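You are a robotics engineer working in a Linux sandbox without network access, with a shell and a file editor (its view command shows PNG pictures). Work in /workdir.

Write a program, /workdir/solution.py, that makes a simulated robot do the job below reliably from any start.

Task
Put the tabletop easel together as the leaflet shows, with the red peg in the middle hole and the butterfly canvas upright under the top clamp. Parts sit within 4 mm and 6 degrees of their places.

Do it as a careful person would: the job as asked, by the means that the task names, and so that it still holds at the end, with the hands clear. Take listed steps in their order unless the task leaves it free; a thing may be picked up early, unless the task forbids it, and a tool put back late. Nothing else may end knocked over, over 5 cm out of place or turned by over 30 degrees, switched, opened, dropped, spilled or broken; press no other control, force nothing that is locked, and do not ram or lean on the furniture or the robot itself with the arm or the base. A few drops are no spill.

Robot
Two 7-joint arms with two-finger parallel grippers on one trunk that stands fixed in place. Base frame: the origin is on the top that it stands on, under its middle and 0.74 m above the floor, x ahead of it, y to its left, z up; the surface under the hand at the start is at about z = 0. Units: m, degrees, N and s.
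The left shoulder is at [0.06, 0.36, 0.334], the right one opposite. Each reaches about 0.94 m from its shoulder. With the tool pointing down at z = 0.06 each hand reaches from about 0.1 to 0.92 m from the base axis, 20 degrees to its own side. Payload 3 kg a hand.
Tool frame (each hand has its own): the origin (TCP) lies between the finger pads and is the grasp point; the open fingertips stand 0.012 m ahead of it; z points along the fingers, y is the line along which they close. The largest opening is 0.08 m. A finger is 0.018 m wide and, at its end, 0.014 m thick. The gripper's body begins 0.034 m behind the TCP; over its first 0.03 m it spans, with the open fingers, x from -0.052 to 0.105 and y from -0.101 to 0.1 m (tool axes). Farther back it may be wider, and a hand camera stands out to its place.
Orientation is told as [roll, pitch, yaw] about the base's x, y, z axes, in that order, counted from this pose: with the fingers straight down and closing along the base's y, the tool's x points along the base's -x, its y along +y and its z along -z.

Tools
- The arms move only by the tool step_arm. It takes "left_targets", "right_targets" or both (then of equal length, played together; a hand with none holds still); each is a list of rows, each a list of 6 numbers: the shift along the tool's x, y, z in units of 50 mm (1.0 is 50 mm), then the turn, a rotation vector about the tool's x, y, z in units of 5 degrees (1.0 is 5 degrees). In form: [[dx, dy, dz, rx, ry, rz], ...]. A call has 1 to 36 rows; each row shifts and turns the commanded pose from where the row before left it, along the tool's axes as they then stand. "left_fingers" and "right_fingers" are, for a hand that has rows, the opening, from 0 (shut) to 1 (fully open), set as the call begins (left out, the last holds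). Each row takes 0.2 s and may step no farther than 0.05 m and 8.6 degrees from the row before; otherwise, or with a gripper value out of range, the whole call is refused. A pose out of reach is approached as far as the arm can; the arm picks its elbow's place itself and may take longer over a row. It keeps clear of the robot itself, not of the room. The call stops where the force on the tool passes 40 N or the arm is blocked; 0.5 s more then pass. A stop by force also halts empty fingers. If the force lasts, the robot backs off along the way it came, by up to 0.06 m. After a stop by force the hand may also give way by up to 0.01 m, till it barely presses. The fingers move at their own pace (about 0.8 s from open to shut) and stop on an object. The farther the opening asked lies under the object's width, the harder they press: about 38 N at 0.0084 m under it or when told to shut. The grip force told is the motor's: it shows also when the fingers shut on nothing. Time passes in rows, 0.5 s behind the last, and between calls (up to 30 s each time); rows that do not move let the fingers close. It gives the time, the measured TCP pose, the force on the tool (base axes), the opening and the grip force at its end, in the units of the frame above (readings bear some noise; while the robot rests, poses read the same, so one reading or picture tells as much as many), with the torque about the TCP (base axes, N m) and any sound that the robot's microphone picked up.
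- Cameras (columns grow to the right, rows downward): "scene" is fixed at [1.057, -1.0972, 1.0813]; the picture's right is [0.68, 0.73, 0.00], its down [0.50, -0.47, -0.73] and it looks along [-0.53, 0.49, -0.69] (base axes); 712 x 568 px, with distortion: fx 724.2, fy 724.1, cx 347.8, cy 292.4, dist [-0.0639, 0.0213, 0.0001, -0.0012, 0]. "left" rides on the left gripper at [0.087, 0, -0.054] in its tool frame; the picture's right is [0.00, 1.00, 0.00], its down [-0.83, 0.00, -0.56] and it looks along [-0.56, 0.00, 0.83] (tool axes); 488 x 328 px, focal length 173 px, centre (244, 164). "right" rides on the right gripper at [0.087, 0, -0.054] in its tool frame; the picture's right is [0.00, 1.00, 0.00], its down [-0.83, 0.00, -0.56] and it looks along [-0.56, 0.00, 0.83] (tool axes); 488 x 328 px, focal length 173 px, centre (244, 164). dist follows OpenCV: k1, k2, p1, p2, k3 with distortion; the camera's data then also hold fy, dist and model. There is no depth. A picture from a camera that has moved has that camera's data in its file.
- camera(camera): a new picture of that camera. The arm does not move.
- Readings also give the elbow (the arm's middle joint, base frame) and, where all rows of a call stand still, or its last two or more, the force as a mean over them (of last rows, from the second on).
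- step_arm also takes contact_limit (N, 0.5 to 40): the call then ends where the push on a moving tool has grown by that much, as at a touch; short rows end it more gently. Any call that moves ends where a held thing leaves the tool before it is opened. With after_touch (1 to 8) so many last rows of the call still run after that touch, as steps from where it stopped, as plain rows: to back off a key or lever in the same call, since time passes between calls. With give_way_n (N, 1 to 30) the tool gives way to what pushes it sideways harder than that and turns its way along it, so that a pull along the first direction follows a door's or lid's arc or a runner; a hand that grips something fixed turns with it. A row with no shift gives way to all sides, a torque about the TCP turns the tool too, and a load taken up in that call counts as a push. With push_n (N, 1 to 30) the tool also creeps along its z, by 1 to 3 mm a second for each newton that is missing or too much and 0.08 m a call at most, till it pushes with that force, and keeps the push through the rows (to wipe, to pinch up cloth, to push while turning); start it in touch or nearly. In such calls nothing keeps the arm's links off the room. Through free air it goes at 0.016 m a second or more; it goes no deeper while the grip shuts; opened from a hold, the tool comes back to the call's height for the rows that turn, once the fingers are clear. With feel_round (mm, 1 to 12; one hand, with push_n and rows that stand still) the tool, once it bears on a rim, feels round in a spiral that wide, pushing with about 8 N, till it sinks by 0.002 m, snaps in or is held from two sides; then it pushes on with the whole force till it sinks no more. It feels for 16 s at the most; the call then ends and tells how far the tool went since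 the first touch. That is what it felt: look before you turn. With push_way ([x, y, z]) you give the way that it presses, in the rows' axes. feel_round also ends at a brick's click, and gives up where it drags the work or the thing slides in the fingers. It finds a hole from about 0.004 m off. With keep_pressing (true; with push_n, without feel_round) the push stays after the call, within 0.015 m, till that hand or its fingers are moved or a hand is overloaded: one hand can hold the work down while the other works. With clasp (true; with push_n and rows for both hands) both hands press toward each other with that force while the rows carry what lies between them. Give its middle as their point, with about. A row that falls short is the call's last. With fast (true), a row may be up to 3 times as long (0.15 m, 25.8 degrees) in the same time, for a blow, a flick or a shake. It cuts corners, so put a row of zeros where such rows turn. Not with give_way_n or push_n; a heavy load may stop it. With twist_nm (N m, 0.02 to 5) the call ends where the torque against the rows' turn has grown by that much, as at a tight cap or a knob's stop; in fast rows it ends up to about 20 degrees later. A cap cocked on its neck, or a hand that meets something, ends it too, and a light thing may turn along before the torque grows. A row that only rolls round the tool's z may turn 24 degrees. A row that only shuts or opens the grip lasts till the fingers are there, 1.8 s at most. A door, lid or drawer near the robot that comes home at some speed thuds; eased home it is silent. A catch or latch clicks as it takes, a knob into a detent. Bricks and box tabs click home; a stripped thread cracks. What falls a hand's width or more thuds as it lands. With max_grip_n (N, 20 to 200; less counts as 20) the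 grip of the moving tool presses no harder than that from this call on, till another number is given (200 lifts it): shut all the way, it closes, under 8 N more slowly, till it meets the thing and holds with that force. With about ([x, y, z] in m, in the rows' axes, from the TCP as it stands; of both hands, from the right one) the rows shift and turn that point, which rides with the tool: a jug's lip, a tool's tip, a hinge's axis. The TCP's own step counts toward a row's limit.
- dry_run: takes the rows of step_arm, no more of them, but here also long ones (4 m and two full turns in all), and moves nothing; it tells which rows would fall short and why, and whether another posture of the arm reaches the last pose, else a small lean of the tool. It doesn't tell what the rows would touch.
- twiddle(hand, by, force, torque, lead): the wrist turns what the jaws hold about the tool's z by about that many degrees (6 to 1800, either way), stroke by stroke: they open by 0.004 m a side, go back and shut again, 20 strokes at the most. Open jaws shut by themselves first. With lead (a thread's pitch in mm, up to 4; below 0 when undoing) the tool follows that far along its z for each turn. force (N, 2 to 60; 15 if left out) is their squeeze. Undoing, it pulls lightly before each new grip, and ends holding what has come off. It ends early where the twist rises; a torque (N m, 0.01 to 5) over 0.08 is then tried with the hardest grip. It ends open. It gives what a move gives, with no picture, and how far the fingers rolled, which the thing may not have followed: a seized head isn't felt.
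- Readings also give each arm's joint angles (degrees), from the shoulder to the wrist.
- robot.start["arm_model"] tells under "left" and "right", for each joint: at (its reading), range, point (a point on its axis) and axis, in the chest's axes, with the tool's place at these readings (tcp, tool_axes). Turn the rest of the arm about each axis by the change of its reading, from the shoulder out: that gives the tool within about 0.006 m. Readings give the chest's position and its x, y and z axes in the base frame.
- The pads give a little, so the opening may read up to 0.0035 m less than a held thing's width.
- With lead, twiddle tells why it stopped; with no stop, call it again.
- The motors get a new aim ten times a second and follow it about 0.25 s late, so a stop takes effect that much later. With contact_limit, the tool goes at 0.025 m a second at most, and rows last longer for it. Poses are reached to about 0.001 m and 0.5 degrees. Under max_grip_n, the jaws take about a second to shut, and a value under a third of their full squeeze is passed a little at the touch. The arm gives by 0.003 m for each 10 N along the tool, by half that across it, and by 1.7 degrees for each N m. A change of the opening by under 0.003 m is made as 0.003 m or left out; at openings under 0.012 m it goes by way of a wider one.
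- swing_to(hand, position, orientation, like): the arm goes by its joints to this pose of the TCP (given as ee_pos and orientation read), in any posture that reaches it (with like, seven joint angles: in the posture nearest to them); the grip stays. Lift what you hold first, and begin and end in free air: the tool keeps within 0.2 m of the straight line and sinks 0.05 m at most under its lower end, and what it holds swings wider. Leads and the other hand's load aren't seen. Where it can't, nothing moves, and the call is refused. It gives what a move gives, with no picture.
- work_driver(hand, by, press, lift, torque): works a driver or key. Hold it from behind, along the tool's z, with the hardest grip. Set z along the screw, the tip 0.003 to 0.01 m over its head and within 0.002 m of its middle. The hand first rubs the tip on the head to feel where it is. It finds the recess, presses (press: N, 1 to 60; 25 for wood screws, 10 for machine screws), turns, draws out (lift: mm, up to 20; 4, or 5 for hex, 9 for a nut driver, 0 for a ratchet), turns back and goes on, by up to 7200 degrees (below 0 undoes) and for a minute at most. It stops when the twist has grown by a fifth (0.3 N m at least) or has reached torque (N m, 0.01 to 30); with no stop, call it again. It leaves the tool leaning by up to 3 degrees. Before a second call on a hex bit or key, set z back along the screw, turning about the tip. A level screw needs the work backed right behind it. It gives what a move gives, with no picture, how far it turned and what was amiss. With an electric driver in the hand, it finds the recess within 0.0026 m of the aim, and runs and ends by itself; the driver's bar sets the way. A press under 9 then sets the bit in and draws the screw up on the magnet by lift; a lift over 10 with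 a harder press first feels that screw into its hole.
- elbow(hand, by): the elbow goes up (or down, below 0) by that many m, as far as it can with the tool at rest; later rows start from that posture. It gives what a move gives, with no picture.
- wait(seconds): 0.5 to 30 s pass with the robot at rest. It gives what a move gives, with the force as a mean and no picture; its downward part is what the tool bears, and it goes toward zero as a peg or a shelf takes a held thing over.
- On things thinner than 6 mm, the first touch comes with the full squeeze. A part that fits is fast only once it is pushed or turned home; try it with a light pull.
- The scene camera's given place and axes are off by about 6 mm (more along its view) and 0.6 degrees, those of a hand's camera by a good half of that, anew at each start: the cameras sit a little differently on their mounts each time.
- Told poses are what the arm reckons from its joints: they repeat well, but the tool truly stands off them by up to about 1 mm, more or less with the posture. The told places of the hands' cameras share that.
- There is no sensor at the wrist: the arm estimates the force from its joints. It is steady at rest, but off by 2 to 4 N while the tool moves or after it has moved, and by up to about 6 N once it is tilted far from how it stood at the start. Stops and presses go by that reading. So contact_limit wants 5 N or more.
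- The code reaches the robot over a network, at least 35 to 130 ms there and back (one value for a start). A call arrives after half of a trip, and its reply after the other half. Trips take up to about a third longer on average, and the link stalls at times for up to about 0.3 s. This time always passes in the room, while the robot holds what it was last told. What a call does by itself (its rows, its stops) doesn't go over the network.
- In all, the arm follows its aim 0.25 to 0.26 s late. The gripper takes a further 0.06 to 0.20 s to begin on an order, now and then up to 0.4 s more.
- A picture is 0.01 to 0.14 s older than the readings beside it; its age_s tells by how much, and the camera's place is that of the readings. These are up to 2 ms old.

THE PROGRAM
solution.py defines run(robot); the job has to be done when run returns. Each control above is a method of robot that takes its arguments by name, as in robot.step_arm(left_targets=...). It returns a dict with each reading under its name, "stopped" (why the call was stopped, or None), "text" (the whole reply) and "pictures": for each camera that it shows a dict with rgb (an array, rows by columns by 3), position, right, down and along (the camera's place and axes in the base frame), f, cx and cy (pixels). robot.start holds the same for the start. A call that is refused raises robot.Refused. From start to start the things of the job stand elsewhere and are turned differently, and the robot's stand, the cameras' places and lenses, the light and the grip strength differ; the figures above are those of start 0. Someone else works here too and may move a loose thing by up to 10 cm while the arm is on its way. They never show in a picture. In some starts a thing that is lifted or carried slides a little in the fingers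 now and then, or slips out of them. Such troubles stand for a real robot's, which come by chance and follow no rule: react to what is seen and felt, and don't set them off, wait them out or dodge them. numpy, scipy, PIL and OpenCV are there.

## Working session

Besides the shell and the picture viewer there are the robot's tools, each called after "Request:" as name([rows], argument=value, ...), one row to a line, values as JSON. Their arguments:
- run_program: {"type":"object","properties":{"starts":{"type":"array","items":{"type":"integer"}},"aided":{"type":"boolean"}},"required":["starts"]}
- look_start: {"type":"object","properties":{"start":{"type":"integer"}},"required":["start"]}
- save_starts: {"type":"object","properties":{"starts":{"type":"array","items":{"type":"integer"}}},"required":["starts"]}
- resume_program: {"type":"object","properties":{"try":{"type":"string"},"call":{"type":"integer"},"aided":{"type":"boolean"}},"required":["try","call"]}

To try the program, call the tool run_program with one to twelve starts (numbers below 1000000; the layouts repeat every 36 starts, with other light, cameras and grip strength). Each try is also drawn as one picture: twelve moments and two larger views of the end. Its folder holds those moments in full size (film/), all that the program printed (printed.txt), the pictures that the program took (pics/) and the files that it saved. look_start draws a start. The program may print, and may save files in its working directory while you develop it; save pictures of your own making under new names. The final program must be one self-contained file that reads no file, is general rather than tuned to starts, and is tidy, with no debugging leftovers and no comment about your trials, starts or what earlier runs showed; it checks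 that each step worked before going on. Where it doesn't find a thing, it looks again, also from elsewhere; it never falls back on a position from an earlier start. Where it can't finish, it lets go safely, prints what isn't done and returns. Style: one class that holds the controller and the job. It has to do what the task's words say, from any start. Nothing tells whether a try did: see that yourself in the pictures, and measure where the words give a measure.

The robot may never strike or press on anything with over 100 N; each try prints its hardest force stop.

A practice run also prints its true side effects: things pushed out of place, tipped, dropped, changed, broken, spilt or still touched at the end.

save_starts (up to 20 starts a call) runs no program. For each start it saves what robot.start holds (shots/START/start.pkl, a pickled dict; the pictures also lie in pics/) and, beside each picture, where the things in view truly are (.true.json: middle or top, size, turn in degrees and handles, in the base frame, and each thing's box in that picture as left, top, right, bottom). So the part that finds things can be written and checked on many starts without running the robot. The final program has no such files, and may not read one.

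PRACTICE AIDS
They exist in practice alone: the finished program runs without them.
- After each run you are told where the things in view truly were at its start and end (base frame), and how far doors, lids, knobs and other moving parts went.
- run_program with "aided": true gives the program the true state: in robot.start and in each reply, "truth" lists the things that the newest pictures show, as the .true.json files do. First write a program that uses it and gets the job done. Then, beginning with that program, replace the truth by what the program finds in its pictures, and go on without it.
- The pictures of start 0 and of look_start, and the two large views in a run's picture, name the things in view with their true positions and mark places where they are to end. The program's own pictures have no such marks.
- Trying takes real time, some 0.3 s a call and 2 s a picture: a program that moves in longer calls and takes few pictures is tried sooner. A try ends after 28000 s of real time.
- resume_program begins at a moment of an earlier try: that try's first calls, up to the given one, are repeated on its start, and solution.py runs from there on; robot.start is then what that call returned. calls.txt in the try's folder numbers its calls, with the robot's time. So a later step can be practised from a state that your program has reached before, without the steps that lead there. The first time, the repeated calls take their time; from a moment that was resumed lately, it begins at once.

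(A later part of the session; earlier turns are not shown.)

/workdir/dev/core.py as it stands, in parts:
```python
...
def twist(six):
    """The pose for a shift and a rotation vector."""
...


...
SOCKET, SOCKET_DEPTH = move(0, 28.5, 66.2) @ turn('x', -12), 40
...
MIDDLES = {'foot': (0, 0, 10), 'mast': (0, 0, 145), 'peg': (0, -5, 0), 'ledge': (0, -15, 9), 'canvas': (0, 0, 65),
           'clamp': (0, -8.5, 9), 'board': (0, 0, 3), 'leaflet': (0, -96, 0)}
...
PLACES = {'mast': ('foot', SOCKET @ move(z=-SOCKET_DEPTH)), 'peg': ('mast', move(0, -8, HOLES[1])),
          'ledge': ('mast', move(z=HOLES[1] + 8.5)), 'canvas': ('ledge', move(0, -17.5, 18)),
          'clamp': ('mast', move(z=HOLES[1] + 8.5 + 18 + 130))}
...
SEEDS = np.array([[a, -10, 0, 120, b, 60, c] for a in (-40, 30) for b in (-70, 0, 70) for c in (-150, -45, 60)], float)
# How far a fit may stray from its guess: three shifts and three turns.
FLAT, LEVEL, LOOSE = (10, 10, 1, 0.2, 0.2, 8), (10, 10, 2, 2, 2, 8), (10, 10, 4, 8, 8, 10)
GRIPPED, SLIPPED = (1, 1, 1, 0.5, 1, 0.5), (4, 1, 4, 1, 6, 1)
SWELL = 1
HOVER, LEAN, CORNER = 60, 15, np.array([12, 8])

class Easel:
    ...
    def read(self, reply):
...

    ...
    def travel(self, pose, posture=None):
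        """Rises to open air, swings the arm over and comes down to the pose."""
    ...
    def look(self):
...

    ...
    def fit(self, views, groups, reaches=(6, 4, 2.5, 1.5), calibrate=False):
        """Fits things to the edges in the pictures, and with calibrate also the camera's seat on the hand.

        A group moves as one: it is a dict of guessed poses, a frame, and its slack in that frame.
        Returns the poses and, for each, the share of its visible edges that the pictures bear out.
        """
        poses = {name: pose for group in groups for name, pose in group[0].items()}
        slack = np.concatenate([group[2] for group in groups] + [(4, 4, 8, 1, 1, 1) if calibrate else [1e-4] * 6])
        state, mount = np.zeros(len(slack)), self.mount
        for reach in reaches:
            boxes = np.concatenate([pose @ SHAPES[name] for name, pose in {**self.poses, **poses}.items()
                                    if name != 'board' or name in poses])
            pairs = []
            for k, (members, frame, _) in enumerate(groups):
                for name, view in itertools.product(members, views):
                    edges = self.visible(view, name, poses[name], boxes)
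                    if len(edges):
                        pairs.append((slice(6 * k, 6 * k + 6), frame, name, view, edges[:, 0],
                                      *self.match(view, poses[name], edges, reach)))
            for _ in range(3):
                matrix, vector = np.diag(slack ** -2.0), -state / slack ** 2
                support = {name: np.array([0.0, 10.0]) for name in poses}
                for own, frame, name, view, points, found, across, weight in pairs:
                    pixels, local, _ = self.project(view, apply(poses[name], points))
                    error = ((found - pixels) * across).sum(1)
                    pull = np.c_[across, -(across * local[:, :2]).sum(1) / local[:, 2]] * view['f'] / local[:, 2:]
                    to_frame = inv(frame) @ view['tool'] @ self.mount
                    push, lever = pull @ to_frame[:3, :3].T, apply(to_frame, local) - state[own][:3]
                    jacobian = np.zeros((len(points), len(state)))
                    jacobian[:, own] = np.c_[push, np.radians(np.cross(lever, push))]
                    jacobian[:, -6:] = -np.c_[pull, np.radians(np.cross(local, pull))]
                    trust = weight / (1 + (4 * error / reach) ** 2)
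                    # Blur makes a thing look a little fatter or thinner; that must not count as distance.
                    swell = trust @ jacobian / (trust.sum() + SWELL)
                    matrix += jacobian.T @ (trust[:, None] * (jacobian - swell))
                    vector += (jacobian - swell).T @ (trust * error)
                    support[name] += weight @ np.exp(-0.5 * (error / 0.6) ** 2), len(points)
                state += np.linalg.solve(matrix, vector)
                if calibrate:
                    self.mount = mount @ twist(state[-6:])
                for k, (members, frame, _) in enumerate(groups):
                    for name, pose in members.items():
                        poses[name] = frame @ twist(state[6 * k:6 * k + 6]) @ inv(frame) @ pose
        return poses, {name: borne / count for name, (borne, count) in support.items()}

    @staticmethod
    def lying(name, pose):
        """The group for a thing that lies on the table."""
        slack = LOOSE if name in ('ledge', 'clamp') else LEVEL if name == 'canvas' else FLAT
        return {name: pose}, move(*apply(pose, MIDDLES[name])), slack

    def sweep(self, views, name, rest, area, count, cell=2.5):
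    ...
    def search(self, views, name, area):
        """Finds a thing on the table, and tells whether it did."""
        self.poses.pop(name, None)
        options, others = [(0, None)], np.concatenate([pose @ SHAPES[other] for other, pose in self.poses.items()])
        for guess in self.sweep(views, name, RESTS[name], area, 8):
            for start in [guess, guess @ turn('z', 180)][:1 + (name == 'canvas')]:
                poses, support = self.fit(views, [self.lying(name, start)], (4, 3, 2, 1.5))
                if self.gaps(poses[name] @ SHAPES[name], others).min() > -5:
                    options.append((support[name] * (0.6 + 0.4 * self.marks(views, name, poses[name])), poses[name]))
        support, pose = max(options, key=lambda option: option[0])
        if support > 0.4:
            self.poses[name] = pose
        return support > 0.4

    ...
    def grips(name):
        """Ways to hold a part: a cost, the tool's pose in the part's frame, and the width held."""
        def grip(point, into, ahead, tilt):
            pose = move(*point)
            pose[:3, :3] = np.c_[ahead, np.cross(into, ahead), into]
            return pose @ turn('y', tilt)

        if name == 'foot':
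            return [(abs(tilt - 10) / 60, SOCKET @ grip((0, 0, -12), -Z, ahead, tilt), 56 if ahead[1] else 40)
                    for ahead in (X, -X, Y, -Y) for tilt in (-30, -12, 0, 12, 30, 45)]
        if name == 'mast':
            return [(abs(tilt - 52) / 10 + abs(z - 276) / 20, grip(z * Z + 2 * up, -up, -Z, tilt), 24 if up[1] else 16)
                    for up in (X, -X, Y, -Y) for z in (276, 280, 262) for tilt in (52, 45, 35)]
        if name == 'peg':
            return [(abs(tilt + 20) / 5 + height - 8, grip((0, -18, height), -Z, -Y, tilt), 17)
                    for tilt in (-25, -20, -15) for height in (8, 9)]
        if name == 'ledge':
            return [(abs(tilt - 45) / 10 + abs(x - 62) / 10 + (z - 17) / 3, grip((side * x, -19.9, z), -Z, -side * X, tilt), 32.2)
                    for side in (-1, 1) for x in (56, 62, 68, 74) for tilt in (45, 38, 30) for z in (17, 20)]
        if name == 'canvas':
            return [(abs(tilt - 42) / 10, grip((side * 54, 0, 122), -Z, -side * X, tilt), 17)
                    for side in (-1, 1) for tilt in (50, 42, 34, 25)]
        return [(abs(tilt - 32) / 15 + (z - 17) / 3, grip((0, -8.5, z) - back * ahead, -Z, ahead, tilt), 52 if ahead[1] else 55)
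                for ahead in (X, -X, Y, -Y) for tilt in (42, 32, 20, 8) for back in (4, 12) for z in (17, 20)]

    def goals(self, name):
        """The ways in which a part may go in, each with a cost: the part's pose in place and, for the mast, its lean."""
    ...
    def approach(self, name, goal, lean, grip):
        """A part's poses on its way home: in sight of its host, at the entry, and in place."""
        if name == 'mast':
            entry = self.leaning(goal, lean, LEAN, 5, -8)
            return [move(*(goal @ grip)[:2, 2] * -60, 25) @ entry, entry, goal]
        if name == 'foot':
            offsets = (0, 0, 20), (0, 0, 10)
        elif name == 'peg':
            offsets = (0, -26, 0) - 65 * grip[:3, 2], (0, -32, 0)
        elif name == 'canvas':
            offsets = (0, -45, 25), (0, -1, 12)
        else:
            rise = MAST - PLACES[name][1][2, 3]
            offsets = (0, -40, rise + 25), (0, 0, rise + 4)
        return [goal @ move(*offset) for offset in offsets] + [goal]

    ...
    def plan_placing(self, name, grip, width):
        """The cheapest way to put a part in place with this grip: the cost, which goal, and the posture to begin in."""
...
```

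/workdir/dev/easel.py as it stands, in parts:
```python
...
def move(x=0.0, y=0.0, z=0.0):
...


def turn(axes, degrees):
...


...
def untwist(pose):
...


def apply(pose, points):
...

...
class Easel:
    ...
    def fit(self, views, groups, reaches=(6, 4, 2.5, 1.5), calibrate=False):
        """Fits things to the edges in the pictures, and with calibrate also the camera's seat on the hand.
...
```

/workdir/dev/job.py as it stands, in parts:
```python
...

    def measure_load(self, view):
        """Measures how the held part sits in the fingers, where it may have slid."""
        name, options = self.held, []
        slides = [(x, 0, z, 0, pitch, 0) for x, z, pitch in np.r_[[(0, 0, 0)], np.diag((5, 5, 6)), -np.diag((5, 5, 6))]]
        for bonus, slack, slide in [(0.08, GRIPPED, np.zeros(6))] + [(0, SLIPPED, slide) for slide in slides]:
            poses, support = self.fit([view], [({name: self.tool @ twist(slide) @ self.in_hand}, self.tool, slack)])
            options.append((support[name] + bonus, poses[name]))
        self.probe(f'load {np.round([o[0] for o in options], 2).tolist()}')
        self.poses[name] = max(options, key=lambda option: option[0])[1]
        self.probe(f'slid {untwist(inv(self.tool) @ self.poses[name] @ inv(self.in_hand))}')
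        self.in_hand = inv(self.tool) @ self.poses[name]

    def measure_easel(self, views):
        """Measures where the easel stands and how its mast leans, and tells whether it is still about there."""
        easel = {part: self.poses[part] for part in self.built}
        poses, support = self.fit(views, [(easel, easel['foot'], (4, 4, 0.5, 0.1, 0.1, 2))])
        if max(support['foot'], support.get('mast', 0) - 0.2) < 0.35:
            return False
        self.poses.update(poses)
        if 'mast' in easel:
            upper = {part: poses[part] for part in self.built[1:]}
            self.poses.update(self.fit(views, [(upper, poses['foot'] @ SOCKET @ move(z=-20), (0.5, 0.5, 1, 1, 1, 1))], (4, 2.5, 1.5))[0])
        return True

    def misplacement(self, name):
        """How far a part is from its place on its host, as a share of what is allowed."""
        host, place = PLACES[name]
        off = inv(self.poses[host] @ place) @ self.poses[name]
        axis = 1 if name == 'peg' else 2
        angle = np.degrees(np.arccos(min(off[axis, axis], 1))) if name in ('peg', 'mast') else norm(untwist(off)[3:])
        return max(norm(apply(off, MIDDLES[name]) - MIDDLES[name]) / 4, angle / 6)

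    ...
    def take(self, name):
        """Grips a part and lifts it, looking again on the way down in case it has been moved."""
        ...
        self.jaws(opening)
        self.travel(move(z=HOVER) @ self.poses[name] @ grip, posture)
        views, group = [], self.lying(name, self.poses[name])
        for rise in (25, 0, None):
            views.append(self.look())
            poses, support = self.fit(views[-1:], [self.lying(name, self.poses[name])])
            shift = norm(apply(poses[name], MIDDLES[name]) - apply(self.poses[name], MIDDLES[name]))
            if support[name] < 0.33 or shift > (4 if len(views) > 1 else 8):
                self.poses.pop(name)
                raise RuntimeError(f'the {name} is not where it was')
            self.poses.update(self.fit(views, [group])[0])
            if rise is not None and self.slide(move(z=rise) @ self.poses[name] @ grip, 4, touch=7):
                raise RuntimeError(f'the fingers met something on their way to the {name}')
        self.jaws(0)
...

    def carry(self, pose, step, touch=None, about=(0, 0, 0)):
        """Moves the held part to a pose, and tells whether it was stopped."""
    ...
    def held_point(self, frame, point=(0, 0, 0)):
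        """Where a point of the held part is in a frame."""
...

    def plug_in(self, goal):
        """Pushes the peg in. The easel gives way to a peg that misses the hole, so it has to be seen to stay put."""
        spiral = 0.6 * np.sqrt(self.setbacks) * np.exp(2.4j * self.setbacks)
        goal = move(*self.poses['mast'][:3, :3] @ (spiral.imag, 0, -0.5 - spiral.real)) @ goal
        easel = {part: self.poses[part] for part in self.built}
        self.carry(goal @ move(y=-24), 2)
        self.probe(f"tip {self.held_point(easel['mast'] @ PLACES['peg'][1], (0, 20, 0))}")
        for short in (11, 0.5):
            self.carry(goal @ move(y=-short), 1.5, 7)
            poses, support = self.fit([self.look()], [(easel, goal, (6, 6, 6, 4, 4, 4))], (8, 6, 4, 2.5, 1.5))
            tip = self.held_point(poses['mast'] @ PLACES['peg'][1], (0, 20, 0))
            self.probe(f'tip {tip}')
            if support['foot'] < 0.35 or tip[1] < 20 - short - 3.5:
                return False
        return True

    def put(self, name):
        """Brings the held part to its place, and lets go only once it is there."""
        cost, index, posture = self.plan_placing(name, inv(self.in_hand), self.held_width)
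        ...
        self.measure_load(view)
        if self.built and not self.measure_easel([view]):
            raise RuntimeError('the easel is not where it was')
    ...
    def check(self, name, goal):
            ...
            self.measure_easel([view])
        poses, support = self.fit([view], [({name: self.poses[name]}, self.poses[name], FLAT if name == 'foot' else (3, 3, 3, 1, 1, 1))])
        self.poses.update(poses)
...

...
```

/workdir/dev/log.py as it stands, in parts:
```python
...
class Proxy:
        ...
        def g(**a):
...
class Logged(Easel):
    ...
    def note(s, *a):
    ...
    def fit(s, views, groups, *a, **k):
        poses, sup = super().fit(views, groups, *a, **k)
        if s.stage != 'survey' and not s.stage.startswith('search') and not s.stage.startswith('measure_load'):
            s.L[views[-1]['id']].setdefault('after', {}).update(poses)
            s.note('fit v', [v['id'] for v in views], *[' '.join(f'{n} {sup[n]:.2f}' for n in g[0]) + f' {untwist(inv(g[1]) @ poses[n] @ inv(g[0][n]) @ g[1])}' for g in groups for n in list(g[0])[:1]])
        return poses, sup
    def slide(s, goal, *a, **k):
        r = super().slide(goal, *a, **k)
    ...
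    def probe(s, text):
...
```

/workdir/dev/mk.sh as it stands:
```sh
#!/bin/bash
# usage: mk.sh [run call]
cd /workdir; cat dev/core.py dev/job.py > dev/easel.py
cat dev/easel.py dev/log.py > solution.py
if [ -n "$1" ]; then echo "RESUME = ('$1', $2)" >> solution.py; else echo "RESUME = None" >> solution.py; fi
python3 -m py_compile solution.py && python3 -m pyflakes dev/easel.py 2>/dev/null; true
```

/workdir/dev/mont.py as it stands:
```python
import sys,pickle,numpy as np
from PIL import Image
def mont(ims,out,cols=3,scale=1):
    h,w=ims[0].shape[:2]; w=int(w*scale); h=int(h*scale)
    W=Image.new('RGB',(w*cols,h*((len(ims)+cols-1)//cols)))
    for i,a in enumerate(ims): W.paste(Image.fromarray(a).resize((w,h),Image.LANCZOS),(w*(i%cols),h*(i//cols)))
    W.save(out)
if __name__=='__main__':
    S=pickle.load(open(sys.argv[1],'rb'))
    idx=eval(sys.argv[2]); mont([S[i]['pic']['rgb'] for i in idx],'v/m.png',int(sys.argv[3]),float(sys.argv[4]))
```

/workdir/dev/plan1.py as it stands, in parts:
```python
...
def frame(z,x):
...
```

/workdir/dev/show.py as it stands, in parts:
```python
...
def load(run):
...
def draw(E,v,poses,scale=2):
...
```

```bash
cd /workdir && cat > dev/t9.py <<'E'
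from show import *
np.set_printoptions(precision=1)
for run in sys.argv[1:]:
    D=pickle.load(open(f'runs/{run}/log.pkl','rb')); out=[]
    for x in D['L']:
        t=[a for a in x['truth'] or [] if a['name']=='ledge peg']
        if x['held']=='peg' and t:
            nominal=x['tool']@turn('y',20)@np.array([[0,-1,0,0],[-1,0,0,0],[0,0,-1,0],[0,0,0,1.]])
            out.append(t[0]['tilt']-np.degrees(np.arccos(abs(nominal[2,1]))))
    print(run,np.array(out))
E
python3 dev/t9.py 012_start38 012_start39 015_start40 015_start41 015_start42 015_start43; grep -h "peg\] grip" runs/015_start4[0-3]/notes.txt | cut -c1-70
```

```text
012_start38 [-0.7 -0.5 -0.5]
012_start39 [ 0.1  0.1  0.   0.1 -0. ]
015_start40 [-1.4 -0.3 -1.1 -1.2  2.3  1.5  2.7  5.9  6.   6.1  9.7 16.6 16.6 16.7 20.4 20.5]
015_start41 [0.8 1.8 1.1 1.  1.4 1.5 1.5 1.5 0.9 0.9 0.8 0.8 1.5 1.5 1.5 1.5]
015_start42 [-0.3  1.6  1.6  1.6  1.6  1.1  1.1  1.1  1.1  1.6  1.6  1.6  1.6  2.2  2.2]
015_start43 [-0.4  1.   1.   1.1  1.2  1.3  1.4  1.3  1.4  1.4  4.3  4.3  4.3  4.5  4.6  4.6  4.7  4.7]
[70 take peg] grip [   0.  -18.    8. -116.  116.   21.] 17 39 [  20. 
[91 take peg] grip [   0.  -18.    8. -116.  116.   21.] 17 39 [  27. 
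[114 take peg] grip [   0.  -18.    8. -116.  116.   21.] 17 39 [  20.
[75 take peg] grip [   0.  -18.    8. -116.  116.   21.] 17 39 [  31. 
[65 take peg] grip [   0.  -18.    8. -116.  116.   21.] 17 39 [  21. 
[85 take peg] grip [   0.  -18.    8. -116.  116.   21.] 17 39 [  21. 
[67 take peg] grip [   0.  -18.    8. -116.  116.   21.] 17 39 [  17. 
[88 take peg] grip [   0.  -18.    8. -116.  116.   21.] 17 39 [  17. 
```

```bash
cd /workdir && cat > dev/t10.py <<'E'
from show import *
np.set_printoptions(precision=1)
G=move(0,-18,8); G[:3,:3]=np.c_[-Y,np.cross(-Z,-Y),-Z]; G=G@turn('y',-20)
for run in sys.argv[1:]:
    D,E,view=load(run); out=[]; H=None
    ids=[i for i,x in enumerate(D['L']) if x['stage']=='take peg']; i=ids[-1]; v=view(i); T=D['L'][i]['after']['peg']
    P,s=E.fit([v],[({'peg':T},T@move(y=-12),(1,.7,1,3,.2,.2))],(2.5,1.5,1.5)); print(run,'before grip',untwist(inv(T)@P['peg']).round(1),round(s['peg'],2))
    for i,x in enumerate(D['L']):
        t=[a for a in x['truth'] or [] if a['name']=='ledge peg']
        if x['held']=='peg' and t:
            v=view(i)
            if H is None: H=H0=x['in_hand']
            T=x['tool']@H
            P,s=E.fit([v],[({'peg':T},T@move(y=-12),(1,.5,1,3,.2,.2))],(2.5,1.5,1.5)); T=P['peg']; H=inv(x['tool'])@T
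            out.append((untwist(inv(H0)@H)[3],t[0]['tilt']-np.degrees(np.arccos(abs(T[2,1]))),s['peg']*10,*apply(inv(H0)@H,(0,20,0))))
    out=np.array(out)
    for k,n in enumerate(('pitch','tilt err','support','tip x','tip y','tip z')): print('  ',n,out[:12,k])
E
python3 dev/t10.py 012_start38 012_start39 015_start40 015_start41 015_start42 015_start43
```

```text
012_start38 before grip [-0.1 -0.  -0.1 -0.6 -0.  -0. ] 0.6
   pitch [-1.3 -2.1 -2.2]
   tilt err [0.2 0.9 0.9]
   support [4.4 3.9 3.8]
   tip x [0.9 1.4 1.5]
   tip y [20. 20. 20.]
   tip z [-0.4 -0.8 -0.8]
012_start39 before grip [-0.   0.   0.1 -0.  -0.   0. ] 0.54
   pitch [-0.3 -0.8 -0.1  0.1  0.1]
   tilt err [0.4 0.7 0.3 0.2 0.1]
   support [4.  4.  4.6 5.3 5.3]
   tip x [0.4 0.3 0.4 0.4 0.4]
   tip y [20.  19.9 19.9 19.9 19.9]
   tip z [-0.5 -0.8 -0.3 -0.  -0. ]
015_start40 before grip [ 0.2  0.   0.4  0.6 -0.   0. ] 0.59
   pitch [-0.5 -1.9 -1.9 -2.2  0.5  0.6  0.9  1.3  2.2  4.7  8.1  9.3]
   tilt err [-1.1  0.8 -0.   0.1  2.   1.1  1.9  4.9  4.3  2.4  3.2  9.1]
   support [3.6 3.7 5.  6.2 5.6 5.1 5.5 4.5 5.3 5.6 5.2 3.6]
   tip x [0.  0.1 0.7 1.2 1.5 1.4 1.4 1.2 1.1 1.3 1.2 0.8]
   tip y [20.  19.9 19.9 19.9 19.9 19.9 19.9 19.9 19.9 19.8 19.6 19.5]
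   tip z [-0.8 -2.  -2.  -2.2 -0.4 -0.5 -0.4 -0.3  0.3  1.9  3.9  4.5]
015_start41 before grip [-0.1  0.   0.2 -0.1 -0.   0. ] 0.55
   pitch [-0.5  0.5 -0.   0.   0.6  1.   0.6  0.1  0.1  0.2  0.2  0.2]
   tilt err [1.2 1.7 1.2 1.2 1.1 0.9 1.2 1.6 0.9 0.9 0.8 0.7]
   support [6.  5.2 5.4 5.3 4.6 6.1 4.9 4.8 5.4 5.3 5.2 5.3]
   tip x [0.4 0.5 0.4 0.5 0.4 0.4 0.5 0.6 0.5 0.6 0.6 0.6]
   tip y [20.  20.  20.  19.9 19.9 19.9 19.9 19.9 19.9 19.8 19.8 19.8]
   tip z [-0.3  0.3  0.   0.   0.5  0.7  0.3  0.   0.1  0.1  0.1  0.1]
015_start42 before grip [-0.  -0.  -0.3 -1.1  0.   0. ] 0.54
   pitch [-0.7  0.1  0.3  0.7  0.9  0.9  0.9  0.9  1.   1.1  1.4  1.7]
   tilt err [0.2 1.6 1.5 1.1 1.  0.5 0.5 0.4 0.4 0.8 0.5 0.3]
   support [6.2 6.3 5.4 5.8 6.  6.1 6.1 6.1 6.1 5.8 5.2 5.4]
   tip x [0.2 0.4 0.4 0.5 0.5 0.5 0.5 0.5 0.5 0.5 0.4 0.4]
   tip y [20. 20. 20. 20. 20. 20. 20. 20. 20. 20. 20. 20.]
   tip z [-0.2  0.3  0.3  0.6  0.7  0.7  0.7  0.7  0.8  0.9  1.1  1.2]
015_start43 before grip [-0.1  0.   0.1 -0.5 -0.  -0. ] 0.55
   pitch [-0.6  0.4  0.5  0.4  1.1  1.2  1.2  1.3  1.5  1.6  3.5  3.9]
   tilt err [-0.1  0.7  0.6  0.8  0.3  0.4  0.5  0.3  0.2  0.1  1.4  1.2]
   support [6.  6.2 6.  5.8 5.9 5.7 5.6 4.9 5.6 5.8 4.6 4.8]
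   tip x [0.3 0.4 0.4 0.3 0.3 0.3 0.3 0.4 0.4 0.3 0.2 0.2]
   tip y [20.  20.  20.  20.  19.9 19.9 19.9 19.9 19.9 19.9 19.8 19.8]
   tip z [-0.4  0.3  0.3  0.2  0.7  0.7  0.7  0.8  0.9  1.   2.2  2.5]
```

```bash
cd /workdir && cat > dev/t11.py <<'E'
from show import *
ims=[]
for run in sys.argv[1:]:
    D,E,view=load(run)
    i=[i for i,x in enumerate(D['L']) if x['held']=='peg'][0]; x=D['L'][i]; v=view(i); T=x['tool']@x['in_hand']
    P,s=E.fit([v],[({'peg':T},T@move(y=-12),(3,.5,2,.3,.2,.2))],(4,2.5,2.5,1.5,1.5,1.5)); print(run,untwist(inv(T)@P['peg']),s)
    im=draw(E,v,P,8)[200*8:262*8,214*8:274*8]; ims.append(np.ascontiguousarray(im))
mont(ims,'v/m.png',3,1)
E
python3 dev/t11.py 012_start38 012_start39 015_start40 015_start41 015_start42 015_start43
```

```text
012_start38 [ 1.  -0.   0.3 -0.  -0.   0. ] {'peg': np.float64(0.42978562223624195)}
012_start39 [ 0.5 -0.  -0.4 -0.  -0.  -0. ] {'peg': np.float64(0.3725644957433921)}
015_start40 [ 1.1 -0.  -1.1 -0.1 -0.  -0. ] {'peg': np.float64(0.589587888384377)}
015_start41 [ 0.4 -0.  -0.  -0.   0.  -0. ] {'peg': np.float64(0.6058629940862165)}
015_start42 [ 0.2  0.   0.2 -0.  -0.  -0. ] {'peg': np.float64(0.6124244320427731)}
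015_start43 [ 0.3 -0.  -0.1 -0.   0.   0. ] {'peg': np.float64(0.6095775439700633)}
```

View /workdir/v/m.png

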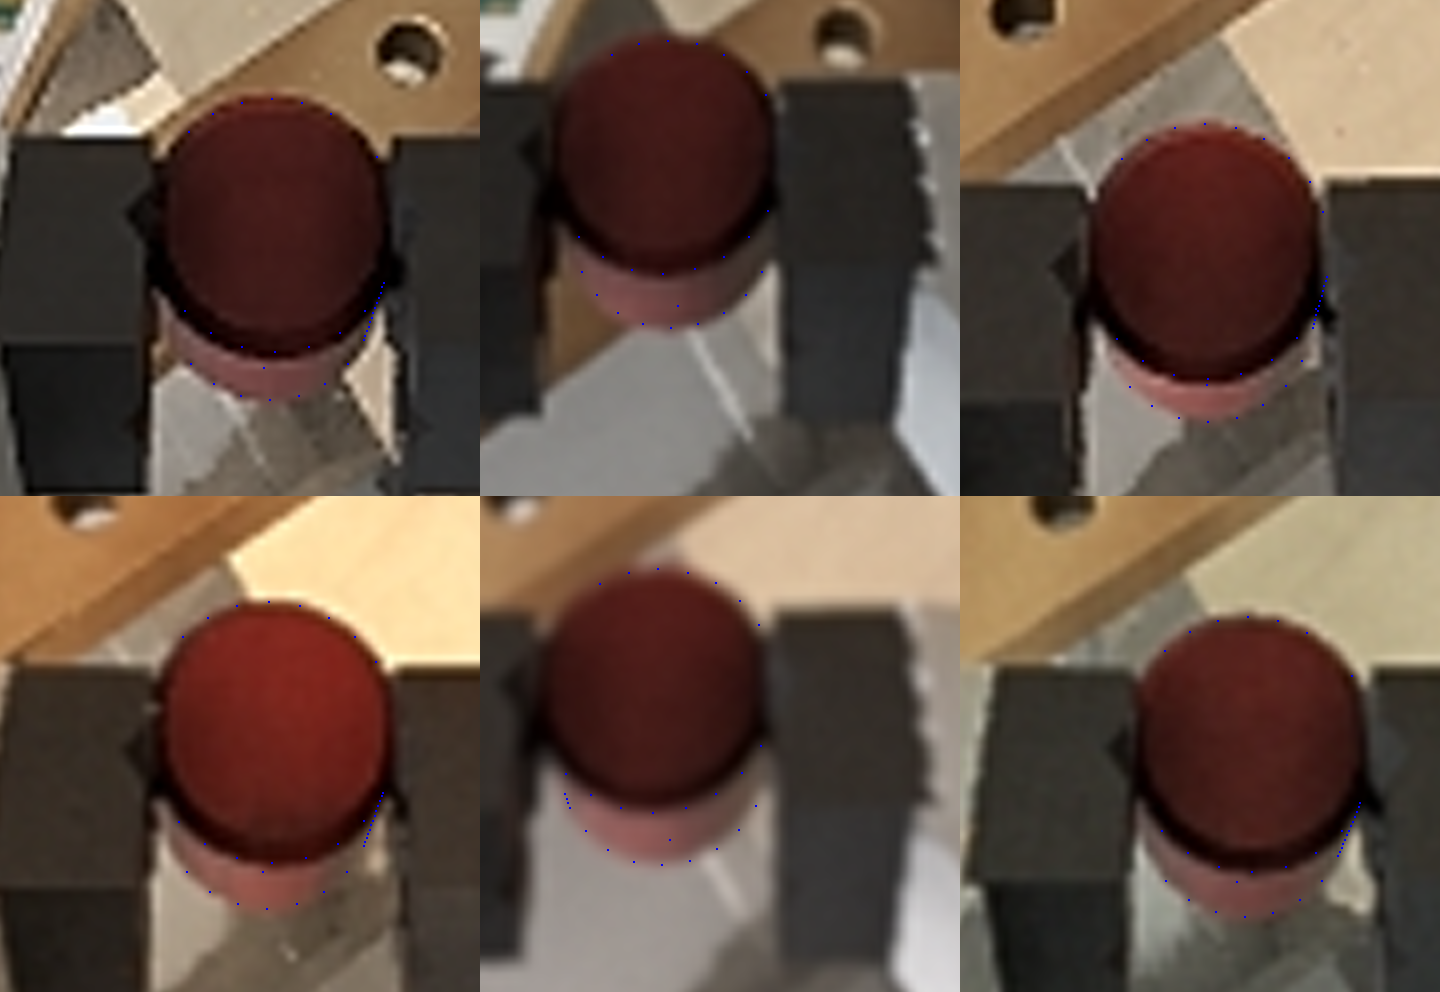

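```bash
cd /workdir && cp dev/core.py dev/core_v2.py && cp dev/job.py dev/job_v2.py && python3 - <<'E'
import re
c=open('dev/core.py').read()
def rep(a,b,n=1):
    global c
    assert c.count(a)>=1,a
    c=c.replace(a,b)
rep("""        Returns the poses and, for each, the share of its visible edges that the pictures bear out.
""","""        Returns the poses and their support, the share of the visible edges that the pictures bear out.
""")
rep("support = {name: np.array([0.0, 10.0]) for name in poses}","borne, count = 0, 10")
rep("                    support[name] += weight @ np.exp(-0.5 * (error / 0.6) ** 2), len(points)\n","                    borne, count = borne + weight @ np.exp(-0.5 * (error / 0.6) ** 2), count + len(points)\n")
rep("(trust.sum() + SWELL)","(trust.sum() + 1)")
rep("SWELL = 1\n","")
rep("""        return poses, {name: borne / count for name, (borne, count) in support.items()}
""","""        return poses, borne / count

    def refit(self, views, members, frame, slack, shifts):
        \"\"\"The best fit of a group from guesses that are shifted in its frame.\"\"\"
        groups = [({name: guess @ inv(frame) @ pose for name, pose in members.items()}, guess, slack)
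                  for guess in (frame @ twist(shift) for shift in shifts)]
        return max((self.fit(views, [group]) for group in groups), key=lambda option: option[1])
""")
rep("""        slack = LOOSE if name in ('ledge', 'clamp') else LEVEL if name == 'canvas' else FLAT
        return {name: pose}, move(*apply(pose, MIDDLES[name])), slack
""","""        height, tilt = {'ledge': (4, 8), 'clamp': (4, 8), 'canvas': (2, 2), 'peg': (0.3, 0.2)}.get(name, (1, 0.2))
        return {name: pose}, move(*apply(pose, MIDDLES[name])), (10, 10, max(height, give), tilt, tilt, 8)
""")
rep("def lying(name, pose):","def lying(name, pose, give=0):")
rep('"""The group for a thing that lies on the table."""','"""The group for a thing that lies on the table, with at least so much give in its height."""')
rep("""# How far a fit may stray from its guess: three shifts and three turns.
FLAT, LEVEL, LOOSE = (10, 10, 1, 0.2, 0.2, 8), (10, 10, 2, 2, 2, 8), (10, 10, 4, 8, 8, 10)
GRIPPED, SLIPPED = (1, 1, 1, 0.5, 1, 0.5), (4, 1, 4, 1, 6, 1)
""","")
rep("options.append((support[name] * (0.6","options.append((support * (0.6")
rep("grip((0, -18, height), -Z, -Y, tilt)","grip((0, -16, height), -Z, -Y, tilt)")
rep("offsets = (0, -26, 0) - 65 * grip[:3, 2], (0, -32, 0)","offsets = (0, -26, 0) - 65 * grip[:3, 2], (0, -22, 0) - 25 * grip[:3, 2]")
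open('dev/core.py','w').write(c)

c=open('dev/job.py').read()
a=c.index("    def measure_load"); b=c.index("    def misplacement")
c=c[:a]+'''    def measure_load(self, view):
        """Measures how the held part sits in the fingers, where it may have slid."""
        name, load = self.held, {self.held: self.tool @ self.in_hand}
        slack = (0.8, 1.5, 1.5, 0.2, 0.7, 0.2) if name == 'peg' else (1, 1, 1, 0.5, 1, 0.5)
        poses, support = self.fit([view], [(load, self.tool, slack)], (4, 3, 2.5, 2, 1.5, 1.5))
        slides = [(x, 0, z, 0, pitch, 0) for x, z, pitch in np.r_[[(0, 0, 0)], np.diag((5, 5, 6)), -np.diag((5, 5, 6))]]
        slid, better = self.refit([view], load, self.tool, (4, 1, 4, 1, 6, 1), slides)
        self.probe(f'load {support:.2f} {better:.2f}')
        if better > support + 0.08 and (name != 'peg' or support < 0.35):
            poses = slid
        self.probe(f'slid {untwist(inv(self.tool) @ poses[name] @ inv(self.in_hand))}')
        self.poses.update(poses)
        self.in_hand = inv(self.tool) @ poses[name]

    def measure_easel(self, view):
        """Measures where the easel stands and how its mast leans, and tells whether it is still about there."""
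        easel, slack = {part: self.poses[part] for part in self.built}, (4, 4, 0.5, 0.1, 0.1, 2)
        poses, support = self.fit([view], [(easel, easel['foot'], slack)])
        if support < 0.6 or self.setbacks:
            shifts = [(x, y, 0, 0, 0, yaw) for x in (0, -7, 7) for y in (0, -7, 7, 14) for yaw in (0, -4, 4)]
            poses, support = self.refit([view], easel, easel['foot'], slack, shifts)
        if support < 0.35:
            return False
        self.poses.update(poses)
        if 'mast' in easel:
            upper, socket = {part: poses[part] for part in self.built[1:]}, poses['foot'] @ SOCKET @ move(z=-20)
            self.poses.update(self.fit([view], [(upper, socket, (0.5, 0.5, 1, 1, 1, 1))], (4, 2.5, 1.5, 1.5))[0])
        return True

'''+c[b:]
rep("""        views, group = [], self.lying(name, self.poses[name])
        for rise in (25, 0, None):
            views.append(self.look())
            poses, support = self.fit(views[-1:], [self.lying(name, self.poses[name])])
            shift = norm(apply(poses[name], MIDDLES[name]) - apply(self.poses[name], MIDDLES[name]))
            if support[name] < 0.33 or shift > (4 if len(views) > 1 else 8):
                self.poses.pop(name)
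                raise RuntimeError(f'the {name} is not where it was')
            self.poses.update(self.fit(views, [group])[0])
""","""        views, group = [], self.lying(name, self.poses[name], 2)
        for rise in (25, 0, None):
            views.append(self.look())
            poses = self.fit(views, [group], (6, 4, 2.5, 1.5, 1.5))[0]
            shift = norm(apply(poses[name], MIDDLES[name]) - apply(self.poses[name], MIDDLES[name]))
            if self.fit(views[-1:], [(poses, group[1], [0.2] * 6)], (1.5,))[1] < 0.3 or shift > (4 if views[1:] else 8):
                self.poses.pop(name)
                raise RuntimeError(f'the {name} is not where it was')
            self.poses.update(poses)
""")
rep("self.measure_easel([view])","self.measure_easel(view)")
a=c.index("    def plug_in"); b=c.index("    def put(")
c=c[:a]+'''    def plug_in(self, goal):
        """Pushes the peg in. The easel gives way to a peg that misses the hole, so it has to be seen to stay put."""
        mast = self.poses['mast']
        self.poses.update(self.fit([self.look()], [({'mast': mast}, goal, (1, 0.1, 1, 0.1, 0.1, 0.1))], (2.5, 1.5, 1.5))[0])
        spiral = 0.5 * np.sqrt(self.setbacks) * np.exp(2.4j * self.setbacks)
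        goal = self.poses['mast'] @ move(spiral.imag, 0, -spiral.real) @ inv(mast) @ goal
        easel = {part: self.poses[part] for part in self.built}
        self.carry(goal @ move(y=-25), 4)
        for short in (13, 1):
            self.carry(goal @ move(y=-short), 1.5, 7)
            poses, support = self.fit([self.look()], [(easel, goal, (1.5, 1.5, 1.5, 1, 1, 1))], (4, 2.5, 1.5))
            tip = self.held_point(poses['mast'] @ PLACES['peg'][1], (0, 20, 0))
            self.probe(f'tip {tip} {support:.2f}')
            if support < 0.42 or tip[1] < 20 - short - 3:
                return False
        return True

'''+c[b:]
rep("self.poses[name], FLAT if name == 'foot' else (3, 3, 3, 1, 1, 1))])","self.poses[name], (3, 3, 3, 1, 1, 1))])")
open('dev/job.py','w').write(c)

c=open('dev/log.py').read()
rep("""        if s.stage != 'survey' and not s.stage.startswith('search') and not s.stage.startswith('measure_load'):
""","""        if s.stage != 'survey' and not s.stage.startswith('search') and not s.stage.startswith('measure_load') and not s.quiet:
""")
rep("""            s.note('fit v', [v['id'] for v in views], *[' '.join(f'{n} {sup[n]:.2f}' for n in g[0]) + f' {untwist(inv(g[1]) @ poses[n] @ inv(g[0][n]) @ g[1])}' for g in groups for n in list(g[0])[:1]])
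        return poses, sup
""","""            s.note('fit v', [v['id'] for v in views], f'{sup:.2f}', *['+'.join(g[0]) + f' {untwist(inv(g[1]) @ poses[n] @ inv(g[0][n]) @ g[1])}' for g in groups for n in list(g[0])[:1]])
        return poses, sup
    quiet = False
    def refit(s, views, members, frame, *a, **k):
        s.quiet = True; poses, sup = super().refit(views, members, frame, *a, **k); s.quiet = False; n = list(members)[0]
        if not s.stage.startswith('measure_load'):
            s.L[views[-1]['id']].setdefault('after', {}).update(poses)
            s.note('refit v', [v['id'] for v in views], f'{sup:.2f}', '+'.join(members), untwist(inv(frame) @ poses[n] @ inv(members[n]) @ frame))
        return poses, sup
""")
open('dev/log.py','w').write(c)
E
cat > dev/x1.py <<'E'

def _build(s):
    s.setbacks = 0
    s.take('peg')
    for k, off in enumerate([(0, 0), (0, 0), (0.8, 0), (-0.8, 0), (0, 0.8), (0, -0.8)]):
        cost, index, posture = s.plan_placing('peg', inv(s.in_hand), s.held_width)
        s.travel(s.approach('peg', *s.goals('peg')[index][1:], inv(s.in_hand))[0] @ inv(s.in_hand), posture)
        s.stage = 'put peg'
        view = s.look(); s.measure_load(view)
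        if not s.measure_easel(view): print('lost'); return
        goal = s.goals('peg')[index][1]
        s.carry(s.approach('peg', goal, None, inv(s.in_hand))[1], 10, 8)
        mast = s.poses['mast']
        s.poses.update(s.fit([s.look()], [({'mast': mast}, goal, (1, 0.1, 1, 0.1, 0.1, 0.1))], (2.5, 1.5, 1.5))[0])
        goal = s.poses['mast'] @ move(off[0], 0, off[1]) @ inv(mast) @ goal
        easel = {part: s.poses[part] for part in s.built}
        s.carry(goal @ move(y=-25), 4)
        s.probe(f"tip {off} {s.held_point(easel['mast'] @ PLACES['peg'][1], (0, 20, 0))}")
        s.carry(goal @ move(y=-13), 1.5, 7)
        poses, support = s.fit([s.look()], [(easel, goal, (1.5, 1.5, 1.5, 1, 1, 1))], (4, 2.5, 1.5))
        s.probe(f"tip {s.held_point(poses['mast'] @ PLACES['peg'][1], (0, 20, 0))} {support:.2f}")
        s.carry(goal @ move(y=-32), 3)
        s.setbacks = 1
Logged.build = _build
E
cat > dev/t8.py <<'E'
import pickle,sys,numpy as np,re
for run in sys.argv[1:]:
    D=pickle.load(open(f'runs/{run}/log.pkl','rb')); N=open(f'runs/{run}/notes.txt').read().split('\n'); prev=None; print(run); row=[]
    for i,x in enumerate(D['L']):
        if x['stage']=='put peg':
            t={a['name']:a for a in x['truth']}['easel foot']; c=np.r_[np.multiply(t['centre'],1000),t['yaw'],t['tilt']]
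            n=[l for l in N if l.startswith(f"[{x['call']} ") and ('tip' in l or 'slid ' in l or 'fit' in l)]
            before=[l for l in N if l.startswith(f"[{x['call']-2} ") and 'tip' in l]
            f=lambda L:[re.sub(r'\s+',' ',re.sub(r'^\[.*?\] (PROBE|fit v \[\d+\]|refit v \[\d+\])','',l)).replace('[ ','[') for l in L]
            if before: print('  ',i,*row,'|',*f(before),'MOVED',(c-prev).round().astype(int),*f(n[-1:])); row=[]
            elif any('slid' in l for l in n): row=[f([l for l in n if 'slid' in l])[0], *[s[:6] for s in f([l for l in n if 'slid' not in l])]]
            else: row+=[s[:26] for s in f(n)]
            prev=c
E
dev/mk.sh 015_start40 70 && cat dev/x1.py >> solution.py
```

```text
(no output)
```

Request:
resume_program(try="015_start40", call=70, aided=true)

```text
start 40: the program ran to its end; ended at 193 s after 70 calls; force stops 0; side effects: easel peg is still touched; picture: runs/016_start40/film.png
truly, at the start (base frame, m): easel foot middle [0.279, -0.574, 0.035], turned 27.0 degrees; easel mast middle [0.292, -0.161, 0.021], turned -177.0 degrees; ledge peg middle [0.355, -0.038, 0.015], turned 93.0 degrees; canvas ledge middle [0.415, -0.31, 0.019], turned -49.0 degrees; butterfly canvas middle [0.224, -0.104, 0.071], turned 93.0 degrees; top clamp middle [0.41, -0.131, 0.017], turned 42.0 degrees; easel parts board middle [0.307, -0.16, 0.01], turned 93.0 degrees
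truly, at the end (base frame, m): easel foot middle [0.347, -0.692, 0.035], turned -170.0 degrees; easel mast middle [0.356, -0.743, 0.169], turned -170.0 degrees; ledge peg middle [0.346, -0.696, 0.119], turned -153.0 degrees; canvas ledge middle [0.415, -0.309, 0.019], turned -49.0 degrees; butterfly canvas middle [0.224, -0.104, 0.071], turned 93.0 degrees; top clamp middle [0.41, -0.131, 0.017], turned 42.0 degrees; easel leaflet middle [-0.01, -0.709, 0.133], turned 89.0 degrees
built 2 cpu 11
```

```bash
cd /workdir && python3 dev/t8.py 016_start40; dev/mk.sh 015_start42 65 && cat dev/x1.py >> solution.py
```

```text
016_start40
   5  slid [0.1 -1.4 0.5 0. 0.2 0. ]  0.71   0.85   0.65 mast [-0.1 -0. -0. 0 |  tip (0, 0) [0.5 -5.7 0.3] MOVED [0 0 0 0 0]  tip [0.1 7.2 0.3] 0.60
   8  slid [0. -0. -0.1 0. 0.2 0. ]  0.74   0.74   0.87   0.65 mast [0.1 -0. 0.3 0. |  tip (0, 0) [-0.3 -5.1 -0.5] MOVED [0 0 0 0 0]  tip [0.1 -1.5 -0.3] 0.60
   11  slid [0. -0. -0.1 0. 0.1 0. ]  0.73   0.73   0.87   0.64 mast [0.1 -0. 0.3 0. |  tip (0.8, 0) [1.1 -4.3 0.5] MOVED [0 0 0 0 0]  tip [0.9 7.4 -0.1] 0.59
   14  slid [0. -0. -0. 0. 0.1 0. ]  0.73   0.73   0.88   0.64 mast [-0. -0. 0. 0.  |  tip (-0.8, 0) [-0.5 -5.7 0.1] MOVED [ 0 -1  0  0  0]  tip [-0.1 -0.9 -0.5] 0.62
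   17  slid [0. 0. -0. 0. 0. 0.]  0.75   0.75   0.89   0.65 mast [-0. -0. 0.1 0. |  tip (0, 0.8) [0.1 -4.7 1.1] MOVED [0 0 0 0 0]  tip [0.1 7.5 -0. ] 0.62
   20  slid [0. 0. -0. 0. 0. 0.]  0.74   0.74   0.87   0.61 mast [-0.3 -0. -0.1  |  tip (0, -0.8) [0.4 -4. -0.7] MOVED [0 0 0 0 0]  tip [0.4 -2.8 -0.9] 0.61
```

Request:
resume_program(try="015_start42", call=65, aided=true)

```text
start 42: the program ran to its end; ended at 189 s after 70 calls; force stops 0; side effects: easel peg is still touched; picture: runs/017_start42/film.png
truly, at the start (base frame, m): easel foot middle [0.333, -0.565, 0.035], turned -136.0 degrees; easel mast middle [0.309, -0.209, 0.021], turned 175.0 degrees; ledge peg middle [0.388, -0.095, 0.015], turned 85.0 degrees; canvas ledge middle [0.409, -0.312, 0.019], turned 145.0 degrees; butterfly canvas middle [0.249, -0.144, 0.071], turned 85.0 degrees; top clamp middle [0.408, -0.2, 0.019], turned 86.0 degrees; easel leaflet middle [0.054, -0.682, 0.133], turned 85.0 degrees; easel parts board middle [0.324, -0.21, 0.01], turned 85.0 degrees
truly, at the end (base frame, m): easel foot middle [0.365, -0.692, 0.035], turned -170.0 degrees; easel mast middle [0.372, -0.743, 0.169], turned -170.0 degrees; ledge peg middle [0.365, -0.696, 0.12], turned -153.0 degrees; canvas ledge middle [0.409, -0.312, 0.019], turned 145.0 degrees; butterfly canvas middle [0.249, -0.144, 0.071], turned 85.0 degrees; top clamp middle [0.408, -0.2, 0.019], turned 86.0 degrees; easel leaflet middle [0.037, -0.677, 0.133], turned 89.0 degrees
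built 2 cpu 11
```

```bash
cd /workdir && python3 dev/t8.py 017_start42
```

```text
017_start42
   5  slid [-0. -0.2 -0.2 0. 0.2 0. ]  0.61   0.83   0.61 mast [-0. 0. 0.8 0.  |  tip (0, 0) [0.3 -4.6 -0.2] MOVED [0 0 0 0 0]  tip [-0.2 0.3 -0.4] 0.53
   8  slid [-0. -0. -0. 0. 0.2 0. ]  0.67   0.67   0.83   0.61 mast [-0.3 -0. 0.2 0 |  tip (0, 0) [-0.2 -4.9 0.9] MOVED [0 0 0 0 0]  tip [-0.1 7.3 -0.2] 0.55
   11  slid [0. -0. -0. 0. 0.1 0. ]  0.68   0.68   0.84   0.61 mast [-0.3 -0. 0.4 0 |  tip (0.8, 0) [0.3 -4.6 0.5] MOVED [0 0 0 0 0]  tip [0.2 8.2 -0.5] 0.55
   14  slid [0. -0. -0.1 0. -0.1 0. ]  0.69   0.69   0.86   0.60 mast [-0.6 -0. 0.1 0 |  tip (-0.8, 0) [-0.5 -4.4 0.5] MOVED [0 0 0 0 0]  tip [-0.5 7.6 -0. ] 0.57
   17  slid [0. -0. -0. 0. -0. 0.]  0.67   0.67   0.83   0.60 mast [-0.3 -0. 0.3 0 |  tip (0, 0.8) [-0.2 -4.7 1.5] MOVED [ 0 -2  0  0  0]  tip [1. 6.3 0.3] 0.53
   20  slid [0. 0. -0. 0. -0. 0.]  0.67   0.67   0.84   0.60 mast [-0.3 -0. 0.5 0 |  tip (0, -0.8) [-0.5 -4.9 -0.6] MOVED [0 0 0 0 0]  tip [-0.2 6.8 -0.7] 0.55
```

```bash
cd /workdir && grep -h "STOP " runs/016_start40/notes.txt runs/017_start42/notes.txt | cut -c1-200; sed -i 's/self.carry(goal @ move(y=-short), 1.5, 7)/self.carry(goal @ move(y=-short), 1.5)/' dev/job.py; dev/mk.sh
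```

```text
[102 put peg] STOP row 5 : the force on the tool changed by as much as  [2.2, 0.2, -0.6] w 16.4 22.3 at [ 353. -687.  127.] t 144.0
[120 put peg] STOP row 6 : the force on the tool changed by as much as  [2.2, -0.5, -2.7] w 16.4 22.2 at [ 354. -689.  127.] t 168.1
[138 put peg] STOP row 4 : the force on the tool changed by as much as  [2.3, 2.7, -1.4] w 16.4 21.8 at [ 353. -687.  127.] t 191.6
[88 put peg] STOP row 6 : the force on the tool changed by as much as  [-0.6, 1.5, 1.2] w 16.6 21.2 at [ 372. -688.  126.] t 123.9
```

Request:
run_program(starts=[40,41,44,45], aided=true)

```text
start 40: the program ran to its end; ended at 247 s after 184 calls; force stops 0; side effects: none; picture: runs/018_start40/film.png
truly, at the start (base frame, m): easel foot middle [0.279, -0.574, 0.035], turned 27.0 degrees; easel mast middle [0.292, -0.161, 0.021], turned -177.0 degrees; ledge peg middle [0.355, -0.038, 0.015], turned 93.0 degrees; canvas ledge middle [0.415, -0.31, 0.019], turned -49.0 degrees; butterfly canvas middle [0.224, -0.104, 0.071], turned 93.0 degrees; top clamp middle [0.41, -0.131, 0.017], turned 42.0 degrees; easel parts board middle [0.307, -0.16, 0.01], turned 93.0 degrees
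truly, at the end (base frame, m): easel foot middle [0.348, -0.691, 0.035], turned -170.0 degrees; easel mast middle [0.357, -0.742, 0.169], turned -170.0 degrees; canvas ledge middle [0.354, -0.726, 0.135], turned -170.0 degrees; butterfly canvas middle [0.158, -0.021, 0.02], turned 88.0 degrees; top clamp middle [0.41, -0.131, 0.017], turned 42.0 degrees; easel parts board middle [0.307, -0.16, 0.01], turned 93.0 degrees
the canvas slipped out of the fingers
the canvas slipped out of the fingers
the canvas is not to be found
built 4 cpu 15

start 41: the program ran to its end; ended at 280 s after 190 calls; force stops 0; side effects: none; picture: runs/018_start41/film.png
truly, at the start (base frame, m): easel foot middle [0.241, -0.554, 0.035], turned -130.0 degrees; easel mast middle [0.238, -0.21, 0.021], turned -177.0 degrees; ledge peg middle [0.301, -0.087, 0.015], turned 93.0 degrees; canvas ledge middle [0.326, -0.309, 0.019], turned -74.0 degrees; butterfly canvas middle [0.17, -0.153, 0.071], turned 93.0 degrees; top clamp middle [0.358, -0.158, 0.015], turned -149.0 degrees; easel parts board middle [0.253, -0.209, 0.01], turned 93.0 degrees
truly, at the end (base frame, m): easel foot middle [0.294, -0.7, 0.035], turned -170.0 degrees; easel mast middle [0.303, -0.751, 0.169], turned -170.0 degrees; canvas ledge middle [0.3, -0.735, 0.135], turned -169.0 degrees; butterfly canvas middle [0.296, -0.743, 0.205], turned -169.0 degrees; top clamp middle [0.306, -0.766, 0.272], turned -169.0 degrees; easel leaflet middle [-0.039, -0.742, 0.133], turned 93.0 degrees
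the mast did not go into its place
the peg did not go into its place
built 6 cpu 21

start 44: the program ran to its end; ended at 319 s after 216 calls; force stops 0; side effects: none; picture: runs/018_start44/film.png
truly, at the start (base frame, m): easel foot middle [0.282, -0.556, 0.035], turned 135.0 degrees; easel mast middle [0.225, -0.236, 0.021], turned -177.0 degrees; ledge peg middle [0.287, -0.113, 0.015], turned 93.0 degrees; canvas ledge middle [0.308, -0.312, 0.019], turned 93.0 degrees; butterfly canvas middle [0.156, -0.18, 0.071], turned 93.0 degrees; top clamp middle [0.298, -0.18, 0.02], turned 93.0 degrees
truly, at the end (base frame, m): easel foot middle [0.281, -0.69, 0.035], turned -170.0 degrees; easel mast middle [0.29, -0.741, 0.169], turned -170.0 degrees; canvas ledge middle [0.287, -0.725, 0.134], turned -170.0 degrees; butterfly canvas middle [0.283, -0.733, 0.205], turned -168.0 degrees; top clamp middle [0.293, -0.756, 0.272], turned -171.0 degrees; easel leaflet middle [-0.063, -0.682, 0.133], turned 85.0 degrees
the foot is not where it was
the clamp did not go into its place
the clamp did not go into its place
the clamp did not go into its place
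built 6 cpu 29

start 45: the program ran to its end; ended at 279 s after 182 calls; force stops 0; side effects: none; picture: runs/018_start45/film.png
truly, at the start (base frame, m): easel foot middle [0.305, -0.605, 0.035], turned -154.0 degrees; easel mast middle [0.297, -0.212, 0.021], turned -174.0 degrees; ledge peg middle [0.353, -0.085, 0.015], turned 96.0 degrees; canvas ledge middle [0.384, -0.283, 0.019], turned 96.0 degrees; butterfly canvas middle [0.226, -0.159, 0.071], turned 96.0 degrees; top clamp middle [0.367, -0.152, 0.02], turned 96.0 degrees; easel parts board middle [0.312, -0.21, 0.01], turned 96.0 degrees; easel leaflet middle [0.036, -0.706, 0.133], turned 91.0 degrees
truly, at the end (base frame, m): easel foot middle [0.356, -0.689, 0.035], turned -169.0 degrees; easel mast middle [0.366, -0.74, 0.169], turned -169.0 degrees; canvas ledge middle [0.362, -0.724, 0.135], turned -169.0 degrees; butterfly canvas middle [0.359, -0.732, 0.205], turned -169.0 degrees; top clamp middle [0.369, -0.754, 0.272], turned -170.0 degrees; easel leaflet middle [0.036, -0.706, 0.133], turned 91.0 degrees
the mast did not go into its place
built 6 cpu 14
```

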